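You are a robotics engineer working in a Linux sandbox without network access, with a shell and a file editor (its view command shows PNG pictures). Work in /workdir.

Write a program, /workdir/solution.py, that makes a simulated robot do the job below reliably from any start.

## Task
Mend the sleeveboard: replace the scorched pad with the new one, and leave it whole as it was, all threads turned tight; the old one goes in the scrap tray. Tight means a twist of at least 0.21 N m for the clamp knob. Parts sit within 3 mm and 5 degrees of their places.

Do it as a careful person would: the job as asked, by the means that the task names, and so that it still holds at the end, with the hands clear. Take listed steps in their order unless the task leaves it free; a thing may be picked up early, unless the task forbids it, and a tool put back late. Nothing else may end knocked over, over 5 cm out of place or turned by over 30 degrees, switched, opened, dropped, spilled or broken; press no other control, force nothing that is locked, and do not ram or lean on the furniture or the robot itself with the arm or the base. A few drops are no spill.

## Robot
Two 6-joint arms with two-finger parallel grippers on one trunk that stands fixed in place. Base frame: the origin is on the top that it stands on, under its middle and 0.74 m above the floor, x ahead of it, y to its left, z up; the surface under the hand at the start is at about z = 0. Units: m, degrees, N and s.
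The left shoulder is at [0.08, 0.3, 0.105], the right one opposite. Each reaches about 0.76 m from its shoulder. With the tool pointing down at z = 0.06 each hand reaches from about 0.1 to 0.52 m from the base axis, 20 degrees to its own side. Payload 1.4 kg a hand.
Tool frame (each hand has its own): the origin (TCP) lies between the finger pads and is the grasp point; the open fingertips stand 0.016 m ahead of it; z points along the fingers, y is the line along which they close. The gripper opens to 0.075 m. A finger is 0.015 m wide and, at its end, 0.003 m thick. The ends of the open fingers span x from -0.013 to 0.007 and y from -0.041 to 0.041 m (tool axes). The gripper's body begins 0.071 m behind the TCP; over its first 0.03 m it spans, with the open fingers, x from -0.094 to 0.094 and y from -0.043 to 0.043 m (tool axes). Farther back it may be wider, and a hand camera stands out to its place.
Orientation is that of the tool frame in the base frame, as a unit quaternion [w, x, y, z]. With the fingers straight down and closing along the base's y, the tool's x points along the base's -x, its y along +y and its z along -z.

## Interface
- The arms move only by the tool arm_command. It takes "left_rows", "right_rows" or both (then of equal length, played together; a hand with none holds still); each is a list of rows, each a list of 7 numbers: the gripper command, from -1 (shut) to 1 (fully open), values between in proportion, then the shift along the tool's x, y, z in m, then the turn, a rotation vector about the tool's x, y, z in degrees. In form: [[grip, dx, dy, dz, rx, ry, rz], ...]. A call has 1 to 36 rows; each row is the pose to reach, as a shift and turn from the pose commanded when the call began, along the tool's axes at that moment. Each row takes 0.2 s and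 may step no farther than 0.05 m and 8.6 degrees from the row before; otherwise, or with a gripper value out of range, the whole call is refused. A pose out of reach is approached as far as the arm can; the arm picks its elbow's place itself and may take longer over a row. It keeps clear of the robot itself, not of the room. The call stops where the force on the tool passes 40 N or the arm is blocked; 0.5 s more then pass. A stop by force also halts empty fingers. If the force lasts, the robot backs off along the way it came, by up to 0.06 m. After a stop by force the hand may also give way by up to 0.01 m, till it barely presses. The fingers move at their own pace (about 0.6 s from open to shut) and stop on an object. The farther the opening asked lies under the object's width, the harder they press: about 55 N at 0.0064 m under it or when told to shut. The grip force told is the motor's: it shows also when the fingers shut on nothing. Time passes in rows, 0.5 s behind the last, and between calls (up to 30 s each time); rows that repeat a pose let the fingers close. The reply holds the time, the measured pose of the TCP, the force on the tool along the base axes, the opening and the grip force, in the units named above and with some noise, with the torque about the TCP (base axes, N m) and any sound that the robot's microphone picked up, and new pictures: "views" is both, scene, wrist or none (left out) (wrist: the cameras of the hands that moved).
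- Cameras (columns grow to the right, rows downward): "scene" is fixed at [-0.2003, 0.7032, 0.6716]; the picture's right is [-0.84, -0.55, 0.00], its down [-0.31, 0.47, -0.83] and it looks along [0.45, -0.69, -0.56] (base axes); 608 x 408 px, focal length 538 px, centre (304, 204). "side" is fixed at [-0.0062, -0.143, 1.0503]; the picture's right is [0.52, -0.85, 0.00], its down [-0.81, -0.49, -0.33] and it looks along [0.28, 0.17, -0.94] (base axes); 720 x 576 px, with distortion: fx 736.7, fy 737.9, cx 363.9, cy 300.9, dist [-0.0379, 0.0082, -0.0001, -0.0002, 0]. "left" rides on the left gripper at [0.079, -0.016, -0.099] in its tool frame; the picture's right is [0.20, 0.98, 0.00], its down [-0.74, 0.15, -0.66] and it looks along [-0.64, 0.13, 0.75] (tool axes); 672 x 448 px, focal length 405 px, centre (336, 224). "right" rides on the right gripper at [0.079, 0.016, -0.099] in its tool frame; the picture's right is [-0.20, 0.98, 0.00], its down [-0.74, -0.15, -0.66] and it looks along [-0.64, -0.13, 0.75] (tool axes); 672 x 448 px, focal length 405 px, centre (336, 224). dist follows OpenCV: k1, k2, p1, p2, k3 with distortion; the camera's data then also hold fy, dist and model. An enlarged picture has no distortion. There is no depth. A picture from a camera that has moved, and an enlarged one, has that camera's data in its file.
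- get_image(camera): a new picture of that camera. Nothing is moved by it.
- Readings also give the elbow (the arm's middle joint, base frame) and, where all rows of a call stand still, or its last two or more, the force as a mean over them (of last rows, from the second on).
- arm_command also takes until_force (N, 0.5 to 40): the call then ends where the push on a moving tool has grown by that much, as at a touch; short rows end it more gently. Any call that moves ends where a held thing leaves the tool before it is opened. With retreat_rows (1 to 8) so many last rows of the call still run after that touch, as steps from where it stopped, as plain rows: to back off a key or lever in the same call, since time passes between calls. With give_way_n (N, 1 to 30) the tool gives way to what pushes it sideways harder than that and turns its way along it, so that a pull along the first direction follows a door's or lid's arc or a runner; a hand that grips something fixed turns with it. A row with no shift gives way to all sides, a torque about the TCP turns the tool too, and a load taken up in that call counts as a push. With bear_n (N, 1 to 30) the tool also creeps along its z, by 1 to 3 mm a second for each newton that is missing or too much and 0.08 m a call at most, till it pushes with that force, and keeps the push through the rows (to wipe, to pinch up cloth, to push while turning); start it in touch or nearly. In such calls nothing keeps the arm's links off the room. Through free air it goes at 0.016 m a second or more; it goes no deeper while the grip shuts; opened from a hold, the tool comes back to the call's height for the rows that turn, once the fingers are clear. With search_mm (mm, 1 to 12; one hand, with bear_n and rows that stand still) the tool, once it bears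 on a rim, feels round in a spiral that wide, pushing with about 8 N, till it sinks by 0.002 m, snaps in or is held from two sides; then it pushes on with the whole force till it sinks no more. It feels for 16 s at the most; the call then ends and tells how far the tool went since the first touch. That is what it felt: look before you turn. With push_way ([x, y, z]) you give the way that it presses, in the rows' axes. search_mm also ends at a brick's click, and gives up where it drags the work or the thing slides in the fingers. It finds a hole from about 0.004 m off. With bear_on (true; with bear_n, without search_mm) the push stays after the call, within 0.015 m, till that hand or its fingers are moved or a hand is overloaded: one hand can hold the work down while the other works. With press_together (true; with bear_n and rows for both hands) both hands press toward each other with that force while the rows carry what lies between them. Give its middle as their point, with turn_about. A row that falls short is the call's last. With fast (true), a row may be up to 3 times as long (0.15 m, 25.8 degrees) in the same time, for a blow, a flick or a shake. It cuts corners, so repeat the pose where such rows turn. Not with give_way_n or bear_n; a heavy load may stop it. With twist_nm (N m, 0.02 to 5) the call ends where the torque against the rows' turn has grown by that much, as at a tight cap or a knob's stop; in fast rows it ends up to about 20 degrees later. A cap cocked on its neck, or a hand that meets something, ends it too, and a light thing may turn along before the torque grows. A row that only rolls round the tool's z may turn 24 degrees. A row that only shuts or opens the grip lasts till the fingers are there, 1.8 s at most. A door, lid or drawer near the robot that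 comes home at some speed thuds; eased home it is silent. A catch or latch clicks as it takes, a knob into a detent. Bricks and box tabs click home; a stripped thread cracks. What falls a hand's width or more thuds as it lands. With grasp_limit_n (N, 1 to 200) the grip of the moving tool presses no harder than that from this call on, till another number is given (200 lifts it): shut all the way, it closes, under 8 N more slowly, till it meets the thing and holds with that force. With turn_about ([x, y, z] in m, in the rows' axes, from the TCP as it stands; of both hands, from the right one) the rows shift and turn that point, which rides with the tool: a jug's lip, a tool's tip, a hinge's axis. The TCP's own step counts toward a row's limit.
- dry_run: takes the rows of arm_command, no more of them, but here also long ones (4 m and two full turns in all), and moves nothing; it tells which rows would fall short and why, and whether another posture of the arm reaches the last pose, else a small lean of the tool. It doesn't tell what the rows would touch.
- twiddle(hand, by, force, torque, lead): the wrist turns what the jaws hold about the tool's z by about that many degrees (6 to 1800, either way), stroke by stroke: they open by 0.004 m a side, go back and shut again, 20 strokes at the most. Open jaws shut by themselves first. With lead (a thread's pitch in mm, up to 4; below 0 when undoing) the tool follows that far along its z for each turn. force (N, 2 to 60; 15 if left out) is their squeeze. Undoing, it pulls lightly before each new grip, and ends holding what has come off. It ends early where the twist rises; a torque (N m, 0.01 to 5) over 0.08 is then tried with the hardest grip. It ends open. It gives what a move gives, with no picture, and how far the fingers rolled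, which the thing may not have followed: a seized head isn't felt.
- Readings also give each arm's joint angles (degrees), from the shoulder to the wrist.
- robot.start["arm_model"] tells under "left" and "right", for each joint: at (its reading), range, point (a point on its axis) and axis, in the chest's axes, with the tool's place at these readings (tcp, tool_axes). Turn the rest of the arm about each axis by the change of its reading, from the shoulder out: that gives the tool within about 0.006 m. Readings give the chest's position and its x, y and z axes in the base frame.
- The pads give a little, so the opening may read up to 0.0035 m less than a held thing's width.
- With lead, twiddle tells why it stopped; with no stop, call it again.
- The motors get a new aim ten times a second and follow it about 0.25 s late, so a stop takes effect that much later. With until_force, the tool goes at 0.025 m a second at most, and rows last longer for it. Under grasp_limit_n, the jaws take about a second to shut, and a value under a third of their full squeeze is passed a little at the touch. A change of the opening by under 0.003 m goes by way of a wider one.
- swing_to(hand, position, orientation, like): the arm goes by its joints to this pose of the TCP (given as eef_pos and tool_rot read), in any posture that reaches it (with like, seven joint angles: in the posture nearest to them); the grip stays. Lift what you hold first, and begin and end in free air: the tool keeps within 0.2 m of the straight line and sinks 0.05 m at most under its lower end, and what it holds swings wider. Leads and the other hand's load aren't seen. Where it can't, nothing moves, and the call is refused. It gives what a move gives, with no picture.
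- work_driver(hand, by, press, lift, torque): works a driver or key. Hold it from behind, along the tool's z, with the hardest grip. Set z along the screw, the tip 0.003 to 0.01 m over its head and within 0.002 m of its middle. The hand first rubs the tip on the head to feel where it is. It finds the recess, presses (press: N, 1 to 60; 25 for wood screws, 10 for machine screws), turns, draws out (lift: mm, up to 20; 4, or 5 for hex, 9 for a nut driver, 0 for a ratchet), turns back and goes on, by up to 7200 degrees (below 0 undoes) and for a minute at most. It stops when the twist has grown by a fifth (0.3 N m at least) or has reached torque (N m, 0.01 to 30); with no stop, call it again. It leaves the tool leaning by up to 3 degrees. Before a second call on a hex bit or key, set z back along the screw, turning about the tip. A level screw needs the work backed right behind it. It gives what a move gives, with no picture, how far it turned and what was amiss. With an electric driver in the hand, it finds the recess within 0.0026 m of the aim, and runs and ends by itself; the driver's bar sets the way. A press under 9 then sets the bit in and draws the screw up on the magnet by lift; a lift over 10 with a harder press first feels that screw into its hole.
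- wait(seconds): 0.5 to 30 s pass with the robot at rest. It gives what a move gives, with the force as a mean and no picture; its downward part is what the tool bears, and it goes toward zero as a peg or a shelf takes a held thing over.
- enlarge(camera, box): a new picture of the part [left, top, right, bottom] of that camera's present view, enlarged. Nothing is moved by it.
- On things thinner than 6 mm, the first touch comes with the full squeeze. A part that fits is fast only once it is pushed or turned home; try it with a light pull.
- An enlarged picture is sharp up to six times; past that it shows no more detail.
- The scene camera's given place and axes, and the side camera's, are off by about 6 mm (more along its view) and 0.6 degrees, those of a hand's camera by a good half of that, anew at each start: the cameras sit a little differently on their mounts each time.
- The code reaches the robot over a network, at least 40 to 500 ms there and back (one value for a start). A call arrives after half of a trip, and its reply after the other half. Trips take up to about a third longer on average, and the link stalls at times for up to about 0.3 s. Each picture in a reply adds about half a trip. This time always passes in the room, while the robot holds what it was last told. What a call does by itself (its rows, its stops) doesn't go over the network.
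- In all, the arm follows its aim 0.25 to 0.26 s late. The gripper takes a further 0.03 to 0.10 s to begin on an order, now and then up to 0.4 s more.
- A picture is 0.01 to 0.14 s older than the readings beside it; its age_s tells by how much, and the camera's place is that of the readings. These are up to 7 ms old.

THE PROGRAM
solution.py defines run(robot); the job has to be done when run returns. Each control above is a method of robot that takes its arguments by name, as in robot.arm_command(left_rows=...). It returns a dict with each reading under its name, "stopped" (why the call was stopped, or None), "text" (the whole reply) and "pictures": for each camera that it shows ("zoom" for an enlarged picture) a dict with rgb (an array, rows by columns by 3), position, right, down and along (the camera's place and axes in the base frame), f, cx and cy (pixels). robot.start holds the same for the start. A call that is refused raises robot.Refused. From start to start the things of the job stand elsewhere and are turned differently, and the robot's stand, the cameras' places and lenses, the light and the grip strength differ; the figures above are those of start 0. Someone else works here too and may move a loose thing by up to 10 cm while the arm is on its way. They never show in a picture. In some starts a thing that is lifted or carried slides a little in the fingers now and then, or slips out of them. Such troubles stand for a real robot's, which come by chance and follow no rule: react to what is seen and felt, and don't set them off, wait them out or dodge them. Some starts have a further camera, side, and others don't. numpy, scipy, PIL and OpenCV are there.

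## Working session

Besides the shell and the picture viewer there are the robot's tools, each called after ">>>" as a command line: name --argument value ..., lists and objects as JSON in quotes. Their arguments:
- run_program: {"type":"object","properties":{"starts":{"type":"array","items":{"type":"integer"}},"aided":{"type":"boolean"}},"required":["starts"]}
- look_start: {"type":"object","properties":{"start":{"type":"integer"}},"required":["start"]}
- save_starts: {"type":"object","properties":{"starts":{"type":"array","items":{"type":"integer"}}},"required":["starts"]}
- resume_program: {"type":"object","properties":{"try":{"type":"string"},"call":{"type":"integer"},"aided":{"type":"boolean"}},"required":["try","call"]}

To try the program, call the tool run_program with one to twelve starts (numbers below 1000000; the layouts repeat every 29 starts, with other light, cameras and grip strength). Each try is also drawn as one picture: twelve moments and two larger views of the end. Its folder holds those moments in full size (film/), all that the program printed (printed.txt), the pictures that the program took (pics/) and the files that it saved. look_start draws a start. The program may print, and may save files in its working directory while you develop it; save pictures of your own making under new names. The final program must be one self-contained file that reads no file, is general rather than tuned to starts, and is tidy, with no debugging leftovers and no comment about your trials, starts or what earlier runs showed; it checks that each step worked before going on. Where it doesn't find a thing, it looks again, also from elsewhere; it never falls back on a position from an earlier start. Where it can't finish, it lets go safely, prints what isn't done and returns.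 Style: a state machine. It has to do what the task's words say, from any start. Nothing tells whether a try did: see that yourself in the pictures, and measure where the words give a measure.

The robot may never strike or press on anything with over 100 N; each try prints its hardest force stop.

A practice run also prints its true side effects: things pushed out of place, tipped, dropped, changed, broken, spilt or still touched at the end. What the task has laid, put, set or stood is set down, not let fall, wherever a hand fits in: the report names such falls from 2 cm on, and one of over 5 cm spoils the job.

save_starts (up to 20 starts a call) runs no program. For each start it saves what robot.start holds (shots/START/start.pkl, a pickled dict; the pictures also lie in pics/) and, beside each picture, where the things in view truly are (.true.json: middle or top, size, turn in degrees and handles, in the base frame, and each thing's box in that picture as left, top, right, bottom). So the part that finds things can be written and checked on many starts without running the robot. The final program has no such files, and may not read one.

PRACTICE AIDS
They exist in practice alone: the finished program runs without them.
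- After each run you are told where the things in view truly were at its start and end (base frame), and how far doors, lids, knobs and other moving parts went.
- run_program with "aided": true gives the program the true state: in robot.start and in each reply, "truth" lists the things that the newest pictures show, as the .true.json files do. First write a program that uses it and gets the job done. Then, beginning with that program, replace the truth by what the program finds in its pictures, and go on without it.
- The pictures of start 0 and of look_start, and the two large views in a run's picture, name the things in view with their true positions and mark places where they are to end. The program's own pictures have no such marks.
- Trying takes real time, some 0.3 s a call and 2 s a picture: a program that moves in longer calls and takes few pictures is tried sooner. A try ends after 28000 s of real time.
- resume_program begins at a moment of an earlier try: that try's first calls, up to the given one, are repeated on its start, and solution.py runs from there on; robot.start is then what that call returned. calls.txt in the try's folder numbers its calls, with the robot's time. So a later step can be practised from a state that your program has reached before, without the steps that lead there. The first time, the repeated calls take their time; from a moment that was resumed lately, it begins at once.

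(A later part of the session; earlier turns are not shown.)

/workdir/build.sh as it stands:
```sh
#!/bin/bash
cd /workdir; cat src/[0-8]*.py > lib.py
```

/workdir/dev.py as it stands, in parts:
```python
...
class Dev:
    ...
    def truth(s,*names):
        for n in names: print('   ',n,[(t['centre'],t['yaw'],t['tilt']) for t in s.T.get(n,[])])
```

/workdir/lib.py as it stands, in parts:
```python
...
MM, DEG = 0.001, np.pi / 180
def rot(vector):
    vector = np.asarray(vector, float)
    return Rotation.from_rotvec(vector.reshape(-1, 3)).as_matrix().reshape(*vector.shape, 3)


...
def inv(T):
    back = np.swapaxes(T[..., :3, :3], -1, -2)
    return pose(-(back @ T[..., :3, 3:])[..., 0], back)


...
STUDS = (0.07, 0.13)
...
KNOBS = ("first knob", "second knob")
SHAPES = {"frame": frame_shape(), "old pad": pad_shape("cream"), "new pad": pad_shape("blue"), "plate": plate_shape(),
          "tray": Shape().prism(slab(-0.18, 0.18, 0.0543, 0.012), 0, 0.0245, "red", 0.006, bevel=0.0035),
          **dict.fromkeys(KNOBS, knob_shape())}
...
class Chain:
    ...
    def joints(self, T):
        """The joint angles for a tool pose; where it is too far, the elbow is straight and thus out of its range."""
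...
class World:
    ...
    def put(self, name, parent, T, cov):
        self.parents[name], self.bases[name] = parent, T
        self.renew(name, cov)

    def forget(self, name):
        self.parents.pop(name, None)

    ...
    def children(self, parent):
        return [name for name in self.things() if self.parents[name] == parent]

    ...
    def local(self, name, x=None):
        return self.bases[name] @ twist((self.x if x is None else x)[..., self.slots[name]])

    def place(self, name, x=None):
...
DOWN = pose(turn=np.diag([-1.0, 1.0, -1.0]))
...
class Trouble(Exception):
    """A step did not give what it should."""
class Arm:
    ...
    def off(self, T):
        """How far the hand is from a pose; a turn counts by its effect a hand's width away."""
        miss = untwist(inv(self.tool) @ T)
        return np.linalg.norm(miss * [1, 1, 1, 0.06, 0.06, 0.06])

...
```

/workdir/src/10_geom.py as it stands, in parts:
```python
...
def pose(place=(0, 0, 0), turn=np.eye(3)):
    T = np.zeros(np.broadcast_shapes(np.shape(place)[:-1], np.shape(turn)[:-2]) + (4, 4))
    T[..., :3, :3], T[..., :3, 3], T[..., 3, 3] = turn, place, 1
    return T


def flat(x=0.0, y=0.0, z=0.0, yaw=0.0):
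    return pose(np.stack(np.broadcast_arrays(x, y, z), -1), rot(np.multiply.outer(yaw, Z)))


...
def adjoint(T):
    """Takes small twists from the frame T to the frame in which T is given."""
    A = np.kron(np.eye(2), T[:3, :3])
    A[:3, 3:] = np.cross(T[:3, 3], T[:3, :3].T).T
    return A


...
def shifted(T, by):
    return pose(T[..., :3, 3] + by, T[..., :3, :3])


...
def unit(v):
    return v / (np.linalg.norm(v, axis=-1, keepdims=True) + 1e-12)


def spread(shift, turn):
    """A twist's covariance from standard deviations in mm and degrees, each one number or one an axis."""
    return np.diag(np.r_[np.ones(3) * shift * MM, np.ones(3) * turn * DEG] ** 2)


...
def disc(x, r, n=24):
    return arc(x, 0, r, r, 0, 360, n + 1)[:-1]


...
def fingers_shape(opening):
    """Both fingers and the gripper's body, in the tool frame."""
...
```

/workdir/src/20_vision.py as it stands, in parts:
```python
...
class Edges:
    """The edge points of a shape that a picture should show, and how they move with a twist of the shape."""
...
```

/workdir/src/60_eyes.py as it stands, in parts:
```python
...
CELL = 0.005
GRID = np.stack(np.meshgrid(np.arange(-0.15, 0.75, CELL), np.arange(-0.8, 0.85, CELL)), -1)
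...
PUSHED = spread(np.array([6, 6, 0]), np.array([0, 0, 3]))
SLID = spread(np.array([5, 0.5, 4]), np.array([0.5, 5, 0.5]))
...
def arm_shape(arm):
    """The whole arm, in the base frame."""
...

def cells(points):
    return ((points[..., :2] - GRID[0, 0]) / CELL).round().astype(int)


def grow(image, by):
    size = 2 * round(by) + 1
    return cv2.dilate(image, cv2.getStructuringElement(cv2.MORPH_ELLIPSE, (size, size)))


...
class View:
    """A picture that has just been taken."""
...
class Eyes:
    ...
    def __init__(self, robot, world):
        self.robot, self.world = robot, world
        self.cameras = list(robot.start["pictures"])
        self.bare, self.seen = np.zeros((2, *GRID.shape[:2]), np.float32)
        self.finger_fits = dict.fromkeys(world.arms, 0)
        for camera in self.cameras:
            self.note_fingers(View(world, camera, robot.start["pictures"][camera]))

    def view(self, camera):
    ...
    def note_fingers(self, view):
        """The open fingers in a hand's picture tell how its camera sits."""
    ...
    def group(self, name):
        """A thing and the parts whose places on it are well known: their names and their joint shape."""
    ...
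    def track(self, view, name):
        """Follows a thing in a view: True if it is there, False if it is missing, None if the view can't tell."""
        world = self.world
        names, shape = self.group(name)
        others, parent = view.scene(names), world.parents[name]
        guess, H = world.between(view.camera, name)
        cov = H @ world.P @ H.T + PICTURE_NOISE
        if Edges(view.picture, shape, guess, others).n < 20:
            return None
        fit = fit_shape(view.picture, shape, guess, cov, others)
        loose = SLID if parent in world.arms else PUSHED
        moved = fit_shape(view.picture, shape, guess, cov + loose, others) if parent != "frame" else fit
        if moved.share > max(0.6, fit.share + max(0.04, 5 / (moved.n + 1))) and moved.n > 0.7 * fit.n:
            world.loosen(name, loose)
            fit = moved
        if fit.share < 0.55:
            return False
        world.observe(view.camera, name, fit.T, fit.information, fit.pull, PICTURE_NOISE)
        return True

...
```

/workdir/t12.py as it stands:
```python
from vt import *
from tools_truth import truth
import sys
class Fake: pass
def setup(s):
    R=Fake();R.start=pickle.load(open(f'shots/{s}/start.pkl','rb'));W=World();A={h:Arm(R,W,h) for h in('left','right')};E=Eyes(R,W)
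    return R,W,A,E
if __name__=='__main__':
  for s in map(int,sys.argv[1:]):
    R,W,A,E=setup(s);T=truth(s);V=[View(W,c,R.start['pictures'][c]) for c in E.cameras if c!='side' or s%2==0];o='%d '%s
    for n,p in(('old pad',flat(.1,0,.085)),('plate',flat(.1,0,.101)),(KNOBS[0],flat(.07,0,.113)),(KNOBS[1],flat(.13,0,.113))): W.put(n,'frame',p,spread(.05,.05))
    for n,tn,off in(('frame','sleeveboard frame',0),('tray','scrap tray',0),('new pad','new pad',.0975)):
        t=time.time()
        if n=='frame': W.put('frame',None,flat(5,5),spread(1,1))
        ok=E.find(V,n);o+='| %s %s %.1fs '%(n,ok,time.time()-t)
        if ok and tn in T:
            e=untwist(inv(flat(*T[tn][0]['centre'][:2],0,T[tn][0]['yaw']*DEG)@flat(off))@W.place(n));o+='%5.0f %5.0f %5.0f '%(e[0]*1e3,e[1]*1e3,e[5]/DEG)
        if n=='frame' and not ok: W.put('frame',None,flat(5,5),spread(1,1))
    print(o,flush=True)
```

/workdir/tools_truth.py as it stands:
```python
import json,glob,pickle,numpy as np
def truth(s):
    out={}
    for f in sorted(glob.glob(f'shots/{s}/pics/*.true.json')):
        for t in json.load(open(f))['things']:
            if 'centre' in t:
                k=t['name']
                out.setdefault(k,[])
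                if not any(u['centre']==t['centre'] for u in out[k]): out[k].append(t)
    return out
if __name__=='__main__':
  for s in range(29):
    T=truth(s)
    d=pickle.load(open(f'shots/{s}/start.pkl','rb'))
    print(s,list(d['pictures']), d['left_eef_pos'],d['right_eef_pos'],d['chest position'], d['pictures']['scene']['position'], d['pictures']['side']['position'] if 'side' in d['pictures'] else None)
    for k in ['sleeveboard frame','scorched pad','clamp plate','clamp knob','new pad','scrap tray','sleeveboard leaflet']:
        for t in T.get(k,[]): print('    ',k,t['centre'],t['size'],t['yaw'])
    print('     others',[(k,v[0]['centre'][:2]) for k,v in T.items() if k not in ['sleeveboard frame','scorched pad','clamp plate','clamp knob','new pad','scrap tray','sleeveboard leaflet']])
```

```bash
cd /workdir && cat > src/70_plan.py <<'E'


# ---------------------------------------------------------------- planning

HAND = np.array([(x, y, -0.071) for x in np.linspace(-0.094, 0.094, 7) for y in (-0.043, 0, 0.043)]
                + [(x, y, -0.04) for x in (-0.055, -0.025, 0.005) for y in (-0.05, 0.05)]
                + [(0.115, -0.04, -0.085), (0.115, 0, -0.085), (0.115, 0.04, -0.085), (0.115, 0, -0.135)]
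                + [(x, y, -0.2) for x, y in disc(-0.044, 0.075, 6)])
TIPS = np.array([(-0.009, 0, 0.016), (0.007, 0, 0.016), (-0.034, 0.003, -0.016), (0.006, 0.006, -0.016)])
PADS = ("old pad", "new pad")
WIDTH = {"plate": 0.044, **dict.fromkeys(PADS, 0.056), **dict.fromkeys(KNOBS, 0.031)}
LIFT = {"plate": 0.034, **dict.fromkeys(PADS, 0.049), **dict.fromkeys(KNOBS, 0.027)}
FOCUS = {"frame": (0.08, 0, 0.08), **dict.fromkeys(PADS, (-0.03, 0, 0.016))}
KNOB_YAWS = np.arange(0, 360, 5) * DEG


def tips(opening):
    return np.vstack([(TIPS + Y * opening / 2) * (1, side, 1) for side in (-1, 1)])


def leaning(x, y, z, heading, lean, roll=0.0):
    """The tool pointing down, leaned towards a heading and rolled about itself."""
    return flat(x, y, z, heading) @ pose(turn=rot(np.multiply.outer(-lean, Y))) @ flat(yaw=roll) @ DOWN


def grasps_of(name):
    """The ways to hold a thing across its width, as tool poses in its frame, and what speaks against each."""
    spots = np.arange(-0.09, 0.02, 0.015) if name in PADS else [0.0]
    headings, leans = ([0], np.arange(0, 21, 4)) if name in KNOBS else ([0, 180], np.arange(-24, 25, 4))
    x, heading, lean = (a.ravel() for a in np.meshgrid(spots, np.array(headings) * DEG, leans * DEG))
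    grasps = leaning(x, 0, 0, heading, lean) @ flat(z=-0.009)
    grasps[:, 2, 3] += 0.0025 - carry(grasps, TIPS)[..., 2].min(1)
    return grasps, (lean / (20 * DEG)) ** 2 + ((x + 0.015) / 0.06) ** 2


def alike(name, T):
    """All poses in which a thing looks the same as in this one."""
    return T @ flat(yaw=KNOB_YAWS if name in KNOBS else np.array([0, np.pi]) if name == "plate" else np.zeros(1))


def outline_of(name):
    edges = SHAPES[name].edges
    foot = edges[edges[:, 2] == 0, :3]
    return foot[::max(1, len(foot) // (8 if name in KNOBS else 12 if name == "plate" else 28))]


class Planner:
    """Chooses grasps, places, viewpoints and paths on a map of the heights of all that stands on the table."""

    def __init__(self, world, eyes):
        self.world, self.eyes, self.random = world, eyes, np.random.default_rng(0)

    def drawn(self, shapes):
        heights = np.zeros(GRID.shape[:2], np.float32)
        for corners in sorted((carry(T, c) for shape, T in shapes for c in shape.corners), key=lambda c: c[:, 2].max()):
            cv2.fillConvexPoly(heights, cv2.convexHull(cells(corners).astype(np.int32)), float(corners[:, 2].max()))
        return heights

    def heights(self, arm=None, without=(), margin=0.010):
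        """Known things stand at their heights. What was not seen bare is taken to be cluttered, and higher at the back."""
        world, eyes, x = self.world, self.eyes, GRID[..., 0]
        things = {name: (SHAPES[name], world.place(name)) for name in world.things() if world.parents[name] not in world.arms}
        bare = ((eyes.seen > 0.08) & (eyes.bare > 0.55 * eyes.seen)).astype(np.uint8)
        bare |= grow((self.drawn(things.values()) > 0).astype(np.uint8), 0.025 / CELL)
        cluttered = grow(1 - grow(1 - grow(1 - grow(bare, 1), 4), 0), 0)
        cluttered = 1 - grow(1 - cluttered, 3)
        clutter = np.clip(0.06 + 1.8 * (x - 0.47), 0.06 if "frame" in things else 0.135, 0.3)
        shapes = [thing for name, thing in things.items() if name not in without]
        for other in world.arms.values() if arm else ():
            if other is not arm:
                shapes += [(arm_shape(other), np.eye(4))] + [(SHAPES[n], world.place(n)) for n in world.children(other.side)]
        heights = np.maximum(self.drawn(shapes), cluttered * clutter)
        heights[np.linalg.norm(GRID - (-0.05, 0), axis=2) < 0.08] = 0.6
        return grow(heights.astype(np.float32), margin / CELL)

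    @staticmethod
    def on_map(image, points):
        at = np.clip(cells(points), 0, np.array(image.shape[::-1]) - 1)
        return image[at[..., 1], at[..., 0]]

    def clearance(self, arm, angles, heights, points):
        """How far the arm, with these points of the tool frame, stays above the map and away from itself."""
        bones, points = arm.chain.bones(angles), carry(arm.chain.tool(angles), points)
        shoulder, upper = bones[..., :1, :], bones[..., 1:2, :] - bones[..., :1, :]
        along = np.clip(np.sum((points - shoulder) * upper, -1) / np.sum(upper ** 2, -1), -0.3, 1)
        own = np.linalg.norm(points - shoulder - along[..., None] * upper, axis=-1) - 0.045
        points = np.concatenate([points, shoulder + upper * np.linspace(0.3, 1, 4)[:, None] - 0.045 * Z], -2)
        return np.minimum((points[..., 2] - self.on_map(heights, points)).min(-1), own.min(-1))

    def carried(self, arm):
        """Points on the hand and on what it holds."""
        points = [HAND, tips(arm.opening)]
        return np.vstack(points + [carry(self.world.local(name), outline_of(name)) for name in self.world.children(arm.side)])

    def postures(self, arm, n, around, scatter):
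        """Random joint angles within reach that put the hand above the things, round about a place."""
        uniform = lambda low, high: self.random.uniform(low, high, n)
        out = around[..., :2] + self.random.normal(size=(n, 2)) * scatter - arm.chain.foot[:2]
        x, y = (arm.chain.foot[:2] + unit(out) * np.clip(np.linalg.norm(out, axis=1), 0.17, uniform(0.3, 0.44))[:, None]).T
        heading, lean, roll = np.arctan2(out[:, 1], out[:, 0]), uniform(0, 32) * DEG, uniform(-112, 112) * DEG
        angles = arm.chain.joints(leaning(x, y, uniform(0.09, 0.25), heading, lean, roll))
        return angles[arm.room(angles) > 4 * DEG]

    def route(self, arm, goal):
        """Joint angles from here to the goal, by way of two postures that keep the hand and its load clear."""
        start, heights, points = arm.angles, self.heights(arm), self.carried(arm)
        clear = lambda angles: self.clearance(arm, angles, heights, points)
        weights = np.array([1, 1, 1, 0.6, 0.6, 0.7 if arm.held in PADS else 0.25])
        share = np.linspace(0, 1, int(np.clip(np.abs((goal - start) * weights).max() / (5 * DEG), 8, 24)))[1:, None]

        def rate(vias):
            ends = np.stack(np.broadcast_arrays(start, vias[:, 0], vias[:, 1], goal), 1)
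            legs = np.diff(ends, axis=1)
            gaps = clear(ends[:, :3, None] + legs[:, :, None] * share)
            lengths = np.linalg.norm(legs * weights, axis=2)
            near = (np.maximum(0, 0.03 - gaps) / 0.01) ** 3
            return lengths.sum(1) + (near.mean(2) * (lengths + 0.05)).sum(1) + 0.1 * near.max((1, 2)), gaps.min((1, 2))

        best = np.linspace(start, goal, 4)[None, 1:3]
        enough = min(0.022, clear(start) - 0.001, clear(goal) - 0.001)
        if rate(best)[1][0] < enough or min(clear(start), clear(goal)) < 0.022 and arm.off(arm.chain.tool(goal)) > 0.07:
            places = arm.chain.tool(np.linspace(start, goal, 600))[:, :3, 3]
            pool = self.postures(arm, 600, places, 0.06)
            pairs = self.random.integers(len(pool), size=(150, 2))
            vias = np.concatenate([best, pool[np.sort(pairs, axis=1)]])
            vias[1:, :, 5] = start[5] + (goal[5] - start[5]) * np.sort(self.random.uniform(size=(150, 2)), axis=1)
            for scatter in np.array([12, 8, 5, 3, 0]) * DEG:
                vias = vias[arm.room(vias).min(1) > min(3 * DEG, arm.room(best).min())  - 1e-9]
                top = vias[np.argsort(rate(vias)[0])[:6]]
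                vias = np.concatenate([top, np.repeat(top, 16, 0) + self.random.normal(size=(16 * len(top), 2, 6)) * scatter])
            best = top[:1]
            if rate(best)[1][0] < min(0.004, enough - 0.004):
                raise Trouble(f"the {arm.side} hand has no clear way")
        ends = [start, *best[0], goal]
        path = []
        for a, b in zip(ends, ends[1:]):
            tools = arm.chain.tool(np.linspace(a, b, 9))
            sweep = np.linalg.norm(np.diff(carry(tools, points), axis=0), axis=2).sum(0).max()
            path.append(np.linspace(a, b, int(sweep / (0.025 if arm.held else 0.04)) + 2)[1:])
        return np.vstack(path)

    def vantage(self, arm, name, roll=None, tools=None):
        """The tool pose, of these or of any, from which the hand's camera learns most about a thing; or None."""
        world, camera, picture = self.world, arm.side + " camera", self.eyes.lenses[arm.side]
        focus = carry(world.place(name), FOCUS.get(name, (0, 0, 0.01)))
        angles = self.postures(arm, 4000, focus, 0.08) if tools is None else arm.chain.joints(tools)
        seen = carry(inv(arm.chain.tool(angles) @ world.local(camera)), focus[None])[:, 0]
        keep = (seen[:, 2] > 0.12) & (np.abs(seen[:, :2] / seen[:, 2:] + (0, 0.12)) < (0.55, 0.33)).all(1)
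        keep &= (arm.room(angles) > 3 * DEG) & (self.clearance(arm, angles, self.heights(arm), self.carried(arm)) > 0.012)
        angles, seen = angles[keep], seen[keep]
        effort = np.linalg.norm(angles - arm.angles, axis=1) * 0.3 if roll is None else np.abs(angles[:, 5] - roll) * 3
        names, shape = self.eyes.group(name)
        riding = [(fingers_shape(arm.opening), inv(world.local(camera)))]
        riding += [(SHAPES[held], riding[0][1] @ world.local(held)) for held in world.children(arm.side)]
        standing = [other for other in world.things() if other not in names and world.parents[other] != arm.side]
        best = (-np.inf, None)
        for k in np.argsort(effort + 5 * seen[:, 2] + self.random.uniform(size=len(seen)))[:20]:
            tool = arm.chain.tool(angles[k])
            back = inv(tool @ world.local(camera))
            others = riding + [(SHAPES[other], back @ world.place(other)) for other in standing]
            edges = Edges(picture, shape, back @ world.place(name), others)
            if edges.n >= 25:
                information = edges.rate.T @ edges.rate * min(1, 60 / edges.n)
                gain = np.linalg.slogdet(np.eye(6) + information @ spread(2, 1))[1] / 2 + np.log(edges.n)
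                best = max(best, (gain - effort[k], tool), key=lambda pair: pair[0])
        return best[1]

    def handling(self, arm, name, poses, grasps):
        """What speaks against taking a thing from each pose, or bringing it there, with each grasp; inf rules it out."""
        tools = poses[:, None] @ grasps
        low, high = (arm.chain.joints(shifted(tools, Z * z)) for z in (0, LIFT[name]))
        room = np.minimum(arm.room(low), arm.room(high))
        reach = np.linalg.norm((tools[..., :3, 3] - arm.chain.foot)[..., :2], axis=-1)
        ok = (room > 2.5 * DEG) & (reach > 0.11)
        cost = np.maximum(0, 1.5 - room / (4 * DEG)) ** 2 + (np.maximum(0, reach - 0.33) / 0.14) ** 2
        beneath = [name, "tray"] + (["frame", *self.world.children("frame")] if poses[0, 2, 3] > 0.05 else [])
        body = self.clearance(arm, low[ok], self.heights(None, [name]), HAND)
        ends = carry(tools[ok], tips(WIDTH[name] + 0.016))
        blocked = (ends[..., 2] < self.on_map(self.heights(None, beneath, 0.005), ends)).mean(-1)
        cost[ok] += np.where(body > -0.005, (np.maximum(0, 0.02 - body) / 0.012) ** 2, np.inf) + 8 * blocked
        return np.where(ok, cost, np.inf)

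    def onto(self, name, poses, costs=0.0):
        """A goal: it gives, for an arm and its grasps, the cost of each and the pose that the thing is to get."""
        def goal(arm, grasps):
            if not len(poses):
                return np.full(len(grasps), np.inf), grasps
            cost = self.handling(arm, name, poses, grasps) + np.reshape(costs, (-1, 1))
            return cost.min(0), poses[cost.argmin(0)]
        return goal

    def strokes(self, arm, name, seat, grasps):
        """For each grasp of a knob on its seat: a cost, and the lowest and highest yaw of the longest stroke."""
        plans = []
        for costs in self.handling(arm, name, alike(name, seat), grasps).T:
            ok, run, best = np.tile(costs < 6, 2), 0, (0, 0)
            for k, good in enumerate(ok):
                run = (run + 1) * good
                best = max(best, (run - 1, k))
            sweep, high = np.array(best) * 5 * DEG
            plans.append((np.median(costs[ok[:len(costs)]]) + 12 / sweep if sweep > 40 * DEG else np.inf, high - sweep, high))
        return np.array(plans).T

    def onto_stud(self, name, seat):
        def goal(arm, grasps):
            cost, _, high = self.strokes(arm, name, seat, grasps)
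            return cost, seat @ flat(yaw=high)
        return goal

    def spots(self, name):
        """Poses in which a thing lies free on the bare table, and what speaks against each."""
        taken = self.heights(None, [name], 0) > 0
        taken |= self.eyes.seen < 0.08
        for arm in self.world.arms.values():
            taken |= np.linalg.norm(GRID - arm.chain.foot[:2], axis=2) < 0.09
        gaps = cv2.distanceTransform((~taken).astype(np.uint8), cv2.DIST_L2, 5) * CELL
        x, y, yaw = self.random.uniform((0.06, -0.55, -np.pi), (0.48, 0.55, np.pi), (12000, 3)).T
        poses = flat(x, y, 0, yaw)
        gap = self.on_map(gaps, carry(poses, outline_of(name))).min(1)
        keep = np.flatnonzero(gap > 0.015)[:900]
        return poses[keep], (np.maximum(0, 0.06 - gap[keep]) / 0.025) ** 2

    def onto_table(self, name):
        poses, costs = self.spots(name)
        return self.onto(name, poses, costs + 4 * np.linalg.norm(poses[:, :2, 3] - self.world.place(name)[:2, 3], axis=1))

    def transfer(self, name, goal):
        """The arm and grasp that bring a thing to its goal; and, where one can't, a place to put it down between."""
        grasps, against = grasps_of(name)
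        here, arms = alike(name, self.world.place(name)), list(self.world.arms.values())
        taking = np.array([self.handling(arm, name, here, grasps) + against for arm in arms])
        ending = np.array([goal(arm, grasps)[0] for arm in arms])
        total, spot = taking.min(1) + ending, None
        least = (taking.min() + (ending + against).min()) + 2.5
        if total.min() > least:
            poses, costs = self.spots(name)
            if len(poses):
                between = np.array([self.handling(arm, name, poses, grasps) for arm in arms])
                onward = (between + (ending + against)[:, None]).min((0, 2)) + 0.3 * costs
                relay = taking.min(1)[:, None] + between + onward[:, None] + 2.5
                if relay.min() < total.min():
                    best = np.unravel_index(relay.argmin(), relay.shape)[1]
                    total, spot = relay[:, best], poses[best]
        if not np.isfinite(total.min()):
            raise Trouble(f"no hand can bring the {name} to its place")
        a, k = np.unravel_index(total.argmin(), total.shape)
        return arms[a], inv(here[0]) @ here[taking[a, :, k].argmin()] @ grasps[k], spot
E
python - <<'E'
s=open('/workdir/src/70_plan.py').read()
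s=s.replace('''        cluttered = grow(1 - grow(1 - grow(1 - grow(bare, 1), 4), 0), 0)
        cluttered = 1 - grow(1 - cluttered, 3)
''','''        cluttered = 1 - grow(1 - grow(1 - grow(bare, 1), 4), 3)
''').replace("arm.room(best).min())  - 1e-9","arm.room(best).min()) - 1e-9")
open('/workdir/src/70_plan.py','w').write(s)
s=open('/workdir/src/60_eyes.py').read()
s=s.replace('''        for camera in self.cameras:
            self.note_fingers(View(world, camera, robot.start["pictures"][camera]))
''','''        views = {camera: View(world, camera, robot.start["pictures"][camera]) for camera in self.cameras}
        self.lenses = {camera: view.picture for camera, view in views.items()}
        for view in views.values():
            self.note_fingers(view)
''')
s=s.replace('''        loose = SLID if parent in world.arms else PUSHED
''','''        loose = in_hand(world.local(name), SLID) if parent in world.arms else PUSHED
''')
s=s.replace('''def cells(points):''','''def in_hand(T, cov):
    """A covariance about the finger pads, as that of a thing at T in the tool frame."""
    A = adjoint(inv(T) @ flat(z=0.009))
    return A @ cov @ A.T


def cells(points):''')
open('/workdir/src/60_eyes.py','w').write(s)
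E
./build.sh; cat > t13.py <<'E'
from t12 import *
for s in map(int,sys.argv[1:]):
    R,W,A,E=setup(s);T=truth(s);P=Planner(W,E);t0=time.time()
    g=lambda n:flat(*T[n][0]['centre'][:2],0,T[n][0]['yaw']*DEG)
    B=g('sleeveboard frame');W.put('frame',None,B,spread(1,1));W.put('new pad',None,g('new pad')@flat(.0975),spread(1,1))
    tr=g('scrap tray') if 'scrap tray' in T else flat(.42,.05,0,-np.pi/2);W.put('tray',None,tr,spread(1,1))
    m=(GRID[...,0]<.53)&(GRID[...,0]>0)&~((GRID[...,1]<-.3)&(GRID[...,0]>.2));E.seen[:]=1;E.bare[:]=m
    W.put('old pad','frame',flat(.1,0,.085),spread(1,1));o='%2d'%s
    def d(a,G,sp): return ' %s x%4.0f lean%4.0f %s |'%(a.side[0],G[0,3]*1e3,np.degrees(np.arcsin(-G[2,0]))*-1,'RELAY' if sp is not None else '     ')
    try:
        o+=' old'+d(*P.transfer('old pad',P.onto('old pad',tr@flat(0,0,.004,np.array([0,np.pi]))@flat(.0975))))
        W.forget('old pad');goal=P.onto('new pad',(B@flat(.1,0,.085))[None])
        a,G,sp=P.transfer('new pad',goal);o+=' new'+d(a,G,sp)
        if sp is not None:
            W.put('new pad',None,sp,spread(1,1));o+=d(*P.transfer('new pad',goal))
        for x in STUDS:
            gr,ag=grasps_of(KNOBS[0]);c=[P.strokes(a,KNOBS[0],B@flat(x,0,.113),gr) for a in A.values()];tot=np.array([u[0]+ag for u in c]);i,k=np.unravel_index(tot.argmin(),tot.shape)
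            o+=' knob %s lean %d sweep %.0f'%('lr'[i],4*k,(c[i][2,k]-c[i][1,k])/DEG)
    except Trouble as e: o+=str(e)
    print(o,'%.1fs'%(time.time()-t0),flush=True)
E
export OMP_NUM_THREADS=1 OPENBLAS_NUM_THREADS=1; (python t13.py $(seq 0 14) > o1.txt 2>&1 &  python t13.py $(seq 15 28) > o2.txt 2>&1; wait); cat o1.txt o2.txt
```

```text
 0 old r x -15 lean   0       | new l x -46 lean  -8       | knob r lean 4 sweep 240 knob r lean 0 sweep 245 0.1s
 1 old r x -15 lean   0       | new l x -48 lean -20       | knob r lean 0 sweep 250 knob r lean 4 sweep 155 0.1s
 2 old r x -15 lean   0       | new l x -31 lean  -8       | knob r lean 4 sweep 165 knob r lean 4 sweep 160 0.1s
 3 old r x -29 lean  -4       | new l x -16 lean  -4       | knob l lean 4 sweep 150 knob r lean 8 sweep 145 0.1s
 4 old r x -15 lean   0       | new l x -62 lean -16       | knob r lean 0 sweep 245 knob r lean 0 sweep 245 0.1s
 5 old r x -30 lean   0       | new l x -62 lean -16       | knob r lean 0 sweep 225 knob r lean 8 sweep 140 0.1s
 6 old r x -15 lean   0       | new r x   2 lean -12       | knob r lean 0 sweep 245 knob r lean 0 sweep 245 0.1s
 7 old r x -15 lean   0       | new l x -47 lean -12       | knob r lean 4 sweep 240 knob r lean 0 sweep 245 0.1s
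 8 old l x -15 lean   0       | new l x -31 lean   8       | knob l lean 0 sweep 245 knob l lean 4 sweep 235 0.1s
 9 old r x   1 lean  -4       | new l x -47 lean -12       | knob r lean 4 sweep 220 knob r lean 0 sweep 245 0.1s
10 old r x -15 lean   0       | new l x -46 lean  -8       | knob r lean 4 sweep 170 knob r lean 4 sweep 155 0.1s
11 old r x -14 lean  -4       | new l x -32 lean -12       | knob r lean 4 sweep 220 knob r lean 0 sweep 240 0.1s
12 old r x   0 lean   0       | new l x -47 lean -16       | knob r lean 0 sweep 250 knob r lean 8 sweep 145 0.1s
13 old r x  16 lean   4       | new l x -31 lean  -4       | knob l lean 4 sweep 215 knob r lean 12 sweep 155 0.1s
14 old r x -15 lean   0       | new l x -15 lean   0 RELAY | r x -15 lean   0       | knob r lean 4 sweep 240 knob r lean 0 sweep 245 3.3s
15 old r x -13 lean -12       | new l x -16 lean  -4       | knob l lean 4 sweep 240 knob l lean 8 sweep 170 0.1s
16 old r x -15 lean   0       | new l x -47 lean -16       | knob r lean 0 sweep 245 knob r lean 4 sweep 160 0.1s
17 old r x -15 lean   0       | new l x -32 lean -16       | knob r lean 0 sweep 250 knob r lean 8 sweep 130 0.1s
18 old r x -15 lean   0       | new l x -31 lean  -4       | knob r lean 12 sweep 135 knob r lean 4 sweep 160 0.1s
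19 old r x -15 lean   0       | new l x -15 lean   0 RELAY | l x -32 lean -12       | knob r lean 0 sweep 245 knob r lean 0 sweep 230 3.4s
20 old r x -14 lean  -4       | new l x -16 lean  -8       | knob r lean 8 sweep 160 knob r lean 4 sweep 240 0.1s
21 old r x -14 lean  -4       | new l x -16 lean  -8       | knob r lean 4 sweep 225 knob r lean 0 sweep 245 0.1s
22 old r x -15 lean   0       | new l x -15 lean   0 RELAY | r x -15 lean   0       | knob r lean 0 sweep 220 knob l lean 0 sweep 0 2.6s
23 old r x -15 lean   0       | new l x -16 lean  -8       | knob r lean 4 sweep 160 knob r lean 0 sweep 245 0.1s
24 old r x -14 lean  -4       | new l x -31 lean  -4       | knob r lean 4 sweep 155 knob r lean 8 sweep 145 0.1s
25 old r x -15 lean   0       | new l x -62 lean -12       | knob r lean 0 sweep 245 knob r lean 0 sweep 250 0.1s
26 old r x -15 lean   0       | new l x -62 lean -16       | knob r lean 0 sweep 240 knob r lean 0 sweep 245 0.1s
27 old r x -30 lean   0       | new r x -32 lean -12 RELAY | r x -30 lean   0       | knob r lean 0 sweep 200 knob l lean 0 sweep 0 3.2s
28 old l x -16 lean  -8       | new l x -16 lean  -8       | knob l lean 8 sweep 155 knob r lean 4 sweep 190 0.1s
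```

```bash
cd /workdir && ls && wc -l src/*.py && cat src/00_head.py src/10_geom.py
```

```text
__pycache__
build.sh
calfit.pkl
dev.py
g1.py
g2.py
geo.py
kin.py
lib.py
mont.py
o1.txt
o2.txt
pics
pv.py
runs
shots
solution.py
src
start0
t1.py
t10.py
t11.py
t12.py
t13.py
t2.py
t3.py
t4.py
t5.py
t6.py
t7.py
t8.py
t9.py
tools_truth.py
view
vt.py
   11 src/00_head.py
  203 src/10_geom.py
  205 src/20_vision.py
   58 src/30_chain.py
   96 src/40_world.py
  134 src/50_arm.py
  250 src/60_eyes.py
  246 src/70_plan.py
 1203 total
"""Mend the sleeveboard: swap the scorched pad for the new one and clamp it down again.

Every part is found by fitting its outline to the camera pictures. The same fits calibrate the arms, whose motors
tell the place of the hand only roughly. A state machine (class Job) takes the board apart and builds it up again;
each state checks its result and names the state that follows.
"""
import cv2
import numpy as np
from scipy.spatial import ConvexHull
from scipy.spatial.transform import Rotation


# ---------------------------------------------------------------- poses (4 x 4 matrices, or stacks of them)

X, Y, Z = np.eye(3)
MM, DEG = 0.001, np.pi / 180


def rot(vector):
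    vector = np.asarray(vector, float)
    return Rotation.from_rotvec(vector.reshape(-1, 3)).as_matrix().reshape(*vector.shape, 3)


def pose(place=(0, 0, 0), turn=np.eye(3)):
    T = np.zeros(np.broadcast_shapes(np.shape(place)[:-1], np.shape(turn)[:-2]) + (4, 4))
    T[..., :3, :3], T[..., :3, 3], T[..., 3, 3] = turn, place, 1
    return T


def flat(x=0.0, y=0.0, z=0.0, yaw=0.0):
    return pose(np.stack(np.broadcast_arrays(x, y, z), -1), rot(np.multiply.outer(yaw, Z)))


def inv(T):
    back = np.swapaxes(T[..., :3, :3], -1, -2)
    return pose(-(back @ T[..., :3, 3:])[..., 0], back)


def twist(v):
    """The pose for a shift and a rotation vector."""
    return pose(v[..., :3], rot(v[..., 3:]))


def untwist(T):
    return np.concatenate([T[..., :3, 3], Rotation.from_matrix(T[..., :3, :3]).as_rotvec()], -1)


def adjoint(T):
    """Takes small twists from the frame T to the frame in which T is given."""
    A = np.kron(np.eye(2), T[:3, :3])
    A[:3, 3:] = np.cross(T[:3, 3], T[:3, :3].T).T
    return A


def carry(T, points):
    moved = np.asarray(points) @ np.swapaxes(T[..., :3, :3], -1, -2)
    return moved + (T[..., None, :3, 3] if T.ndim > 2 else T[:3, 3])


def shifted(T, by):
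    return pose(T[..., :3, 3] + by, T[..., :3, :3])


def yaw_of(T):
    return np.arctan2(T[..., 1, 0], T[..., 0, 0])


def tilt_of(T):
    return np.arccos(np.clip(T[2, 2], -1, 1))


def wrap(angle):
    return (angle + np.pi) % (2 * np.pi) - np.pi


def unit(v):
    return v / (np.linalg.norm(v, axis=-1, keepdims=True) + 1e-12)


def spread(shift, turn):
    """A twist's covariance from standard deviations in mm and degrees, each one number or one an axis."""
    return np.diag(np.r_[np.ones(3) * shift * MM, np.ones(3) * turn * DEG] ** 2)


# ---------------------------------------------------------------- the shapes of the things

STUDS = (0.07, 0.13)
STUD_TOP, WOOD_TOP, PAD_TOP, PLATE_TOP = 0.120, 0.085, 0.101, 0.113
HOLE = 0.03
PITCH = 0.00125
TRAY_FLOOR = 0.004

# Each paint as log brightness, log red / green and log blue / green, compared with the table.
PAINTS = {"table": (0, 0, 0), "green": (-0.7, -0.1, -0.05), "wood": (-0.1, 0.25, -0.38), "cream": (0.05, 0.1, -0.3),
          "blue": (-0.15, -0.3, 0.2), "red": (-0.45, 0.85, 0.0), "black": (-1.0, 0, 0), "metal": (0, 0, 0)}
PAINT_NAMES = list(PAINTS)
OUTLINE, CREASE, MARK = range(3)


def arc(x, y, a, b, start, end, n):
    t = np.linspace(start, end, n) * DEG
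    return np.c_[x + a * np.cos(t), y + b * np.sin(t)]


def disc(x, r, n=24):
    return arc(x, 0, r, r, 0, 360, n + 1)[:-1]


def slab(x0, x1, half, r):
    corners = [(x1 - r, half - r), (x0 + r, half - r), (x0 + r, r - half), (x1 - r, r - half)]
    return np.vstack([arc(x, y, r, r, 90 * k, 90 * k + 90, 5) for k, (x, y) in enumerate(corners)])


def tongue(x0, x1, half, nose, r):
    c, s = arc(0, 0, 1, 1, 0, 180, 33).T
    tip = np.c_[x0 + nose * (1 - np.abs(s) ** 0.812), half * np.sign(c) * np.abs(c) ** 0.894]
    return np.vstack([arc(x1 - r, half - r, r, r, 0, 90, 3), tip, arc(x1 - r, r - half, r, r, 270, 360, 3)])


class Shape:
    """Convex solids, which hide what lies behind them, and points on their edges, which are sought in pictures."""

    def __init__(self):
        self.planes, self.paints, self.corners = [], [], []
        self.edges = np.zeros((0, 9))

    def solid(self, corners, paint):
        self.planes.append(np.unique(ConvexHull(corners).equations.round(7), axis=0))
        self.paints.append(PAINT_NAMES.index(paint))
        self.corners.append(corners)
        return self

    def add(self, other, T):
        points, along, solids = carry(T, other.edges[:, :3]), other.edges[:, 3:6] @ T[:3, :3].T, other.edges[:, 6]
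        self.edges = np.vstack([self.edges, np.c_[points, along, solids + len(self.planes), other.edges[:, 7:]]])
        self.planes += [planes @ inv(T) for planes in other.planes]
        self.corners += [carry(T, corners) for corners in other.corners]
        self.paints += other.paints
        return self

    def line(self, points, kind, step, bevel=0.0):
        """Edge points of the last solid, as rows of place, direction, solid, kind and bevel."""
        points = np.asarray(points, float)
        run = np.r_[0, np.cumsum(np.linalg.norm(np.diff(points, axis=0), axis=1))]
        n = max(1, round(run[-1] / step))
        at = (np.arange(n) + 0.5) * run[-1] / n
        along = lambda s: np.column_stack([np.interp(s, run, points[:, k]) for k in range(3)])
        tags = np.tile([len(self.planes) - 1, kind, bevel], (n, 1))
        self.edges = np.vstack([self.edges, np.c_[along(at), unit(along(at + step / 4) - along(at - step / 4)), tags]])
        return self

    def ring(self, outline, z, kind, step, bevel=0.0):
        return self.line(np.c_[np.vstack([outline, outline[:1]]), np.full(len(outline) + 1, z)], kind, step, bevel)

    def prism(self, outline, z0, z1, paint, step, top=OUTLINE, bevel=0.0, foot=True):
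        self.solid(np.vstack([np.c_[outline, np.full(len(outline), z)] for z in (z0, z1)]), paint)
        self.ring(outline, z1, top, step, bevel)
        return self.ring(outline, z0, OUTLINE, step, bevel) if foot else self

    def holes(self, radius, z):
        for x in (-HOLE, HOLE):
            self.ring(disc(x, radius), z, MARK, 0.002)
        return self


def frame_shape():
    shape = Shape().prism(slab(-0.1601, 0.1601, 0.0451, 0.015), 0, 0.0105, "green", 0.006, bevel=0.0013)
    shape.prism(slab(0.051, 0.1497, 0.0192, 0.003), 0.0105, 0.071, "wood", 0.006)
    shape.prism(tongue(-0.145, 0.1545, 0.023, 0.165, 0.004), 0.071, WOOD_TOP, "wood", 0.004, bevel=0.0015)
    for x in STUDS:
        shape.prism(disc(x, 0.004, 16), WOOD_TOP, 0.1185, "metal", 0.002, foot=False)
        for side in (-0.004, 0.004):
            shape.line([(x, side, 0.110), (x, side, 0.118)], OUTLINE, 0.003)
        shape.prism(disc(x, 0.003, 16), 0.1185, STUD_TOP, "metal", 0.002, top=CREASE, foot=False)
    return shape


def pad_shape(paint):
    """The origin of a pad, as of the plate, lies on its underside, midway between the holes."""
    outline = tongue(-0.25, 0.0552, 0.0281, 0.17, 0.004)
    return Shape().prism(outline, 0, 0.016, paint, 0.004, CREASE, bevel=0.0005).holes(0.0047, 0.016)


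def plate_shape():
    return Shape().prism(slab(-0.0519, 0.0519, 0.0219, 0.006), 0, 0.012, "metal", 0.003, CREASE).holes(0.0047, 0.012)


def knob_shape():
    shape = Shape().prism(disc(0, 0.016), 0, 0.0107, "black", 0.002, bevel=0.0015)
    shape.prism(disc(0, 0.0153), 0.0107, 0.0147, "black", 0.002, foot=False)
    return shape.prism(disc(0, 0.009), 0.0147, 0.0178, "black", 0.002, foot=False)


FINGER = np.array([(5.2, 0, 15.9), (5.2, 2.9, 15.9), (5.7, 7.4, -11.4), (5.6, 21.6, -45), (5.6, 28, -70), (5.6, 0, -70),
                   (-7, 0, 15.5), (-54.9, 2.8, -38), (-75, 4, -70), (-33.7, 0.8, -16), (-55, 28, -70)]) * MM


def fingers_shape(opening):
    """Both fingers and the gripper's body, in the tool frame."""
    shape = Shape()
    for side in (-1, 1):
        v = (FINGER + Y * opening / 2) * (1, side, 1)
        root = v[0] + Z * (v[2, 2] - v[0, 2])
        shape.solid(np.vstack([v[[0, 1, 2, 6, 9]], root]), "black")
        shape.line(v[[0, 1, 2]], OUTLINE, 0.001).line(v[[0, 6, 9]], OUTLINE, 0.001)
        shape.solid(np.vstack([v[[2, 3, 4, 5, 7, 8, 9, 10]], root]), "black")
        shape.line(v[[2, 3]], OUTLINE, 0.002).line(v[[9, 7]], OUTLINE, 0.002)
    return shape.solid(np.array([(x, y, z) for x in (-0.094, 0.02) for y in (-0.05, 0.05) for z in (-0.1, -0.071)]), "black")


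KNOBS = ("first knob", "second knob")
SHAPES = {"frame": frame_shape(), "old pad": pad_shape("cream"), "new pad": pad_shape("blue"), "plate": plate_shape(),
          "tray": Shape().prism(slab(-0.18, 0.18, 0.0543, 0.012), 0, 0.0245, "red", 0.006, bevel=0.0035),
          **dict.fromkeys(KNOBS, knob_shape())}
```

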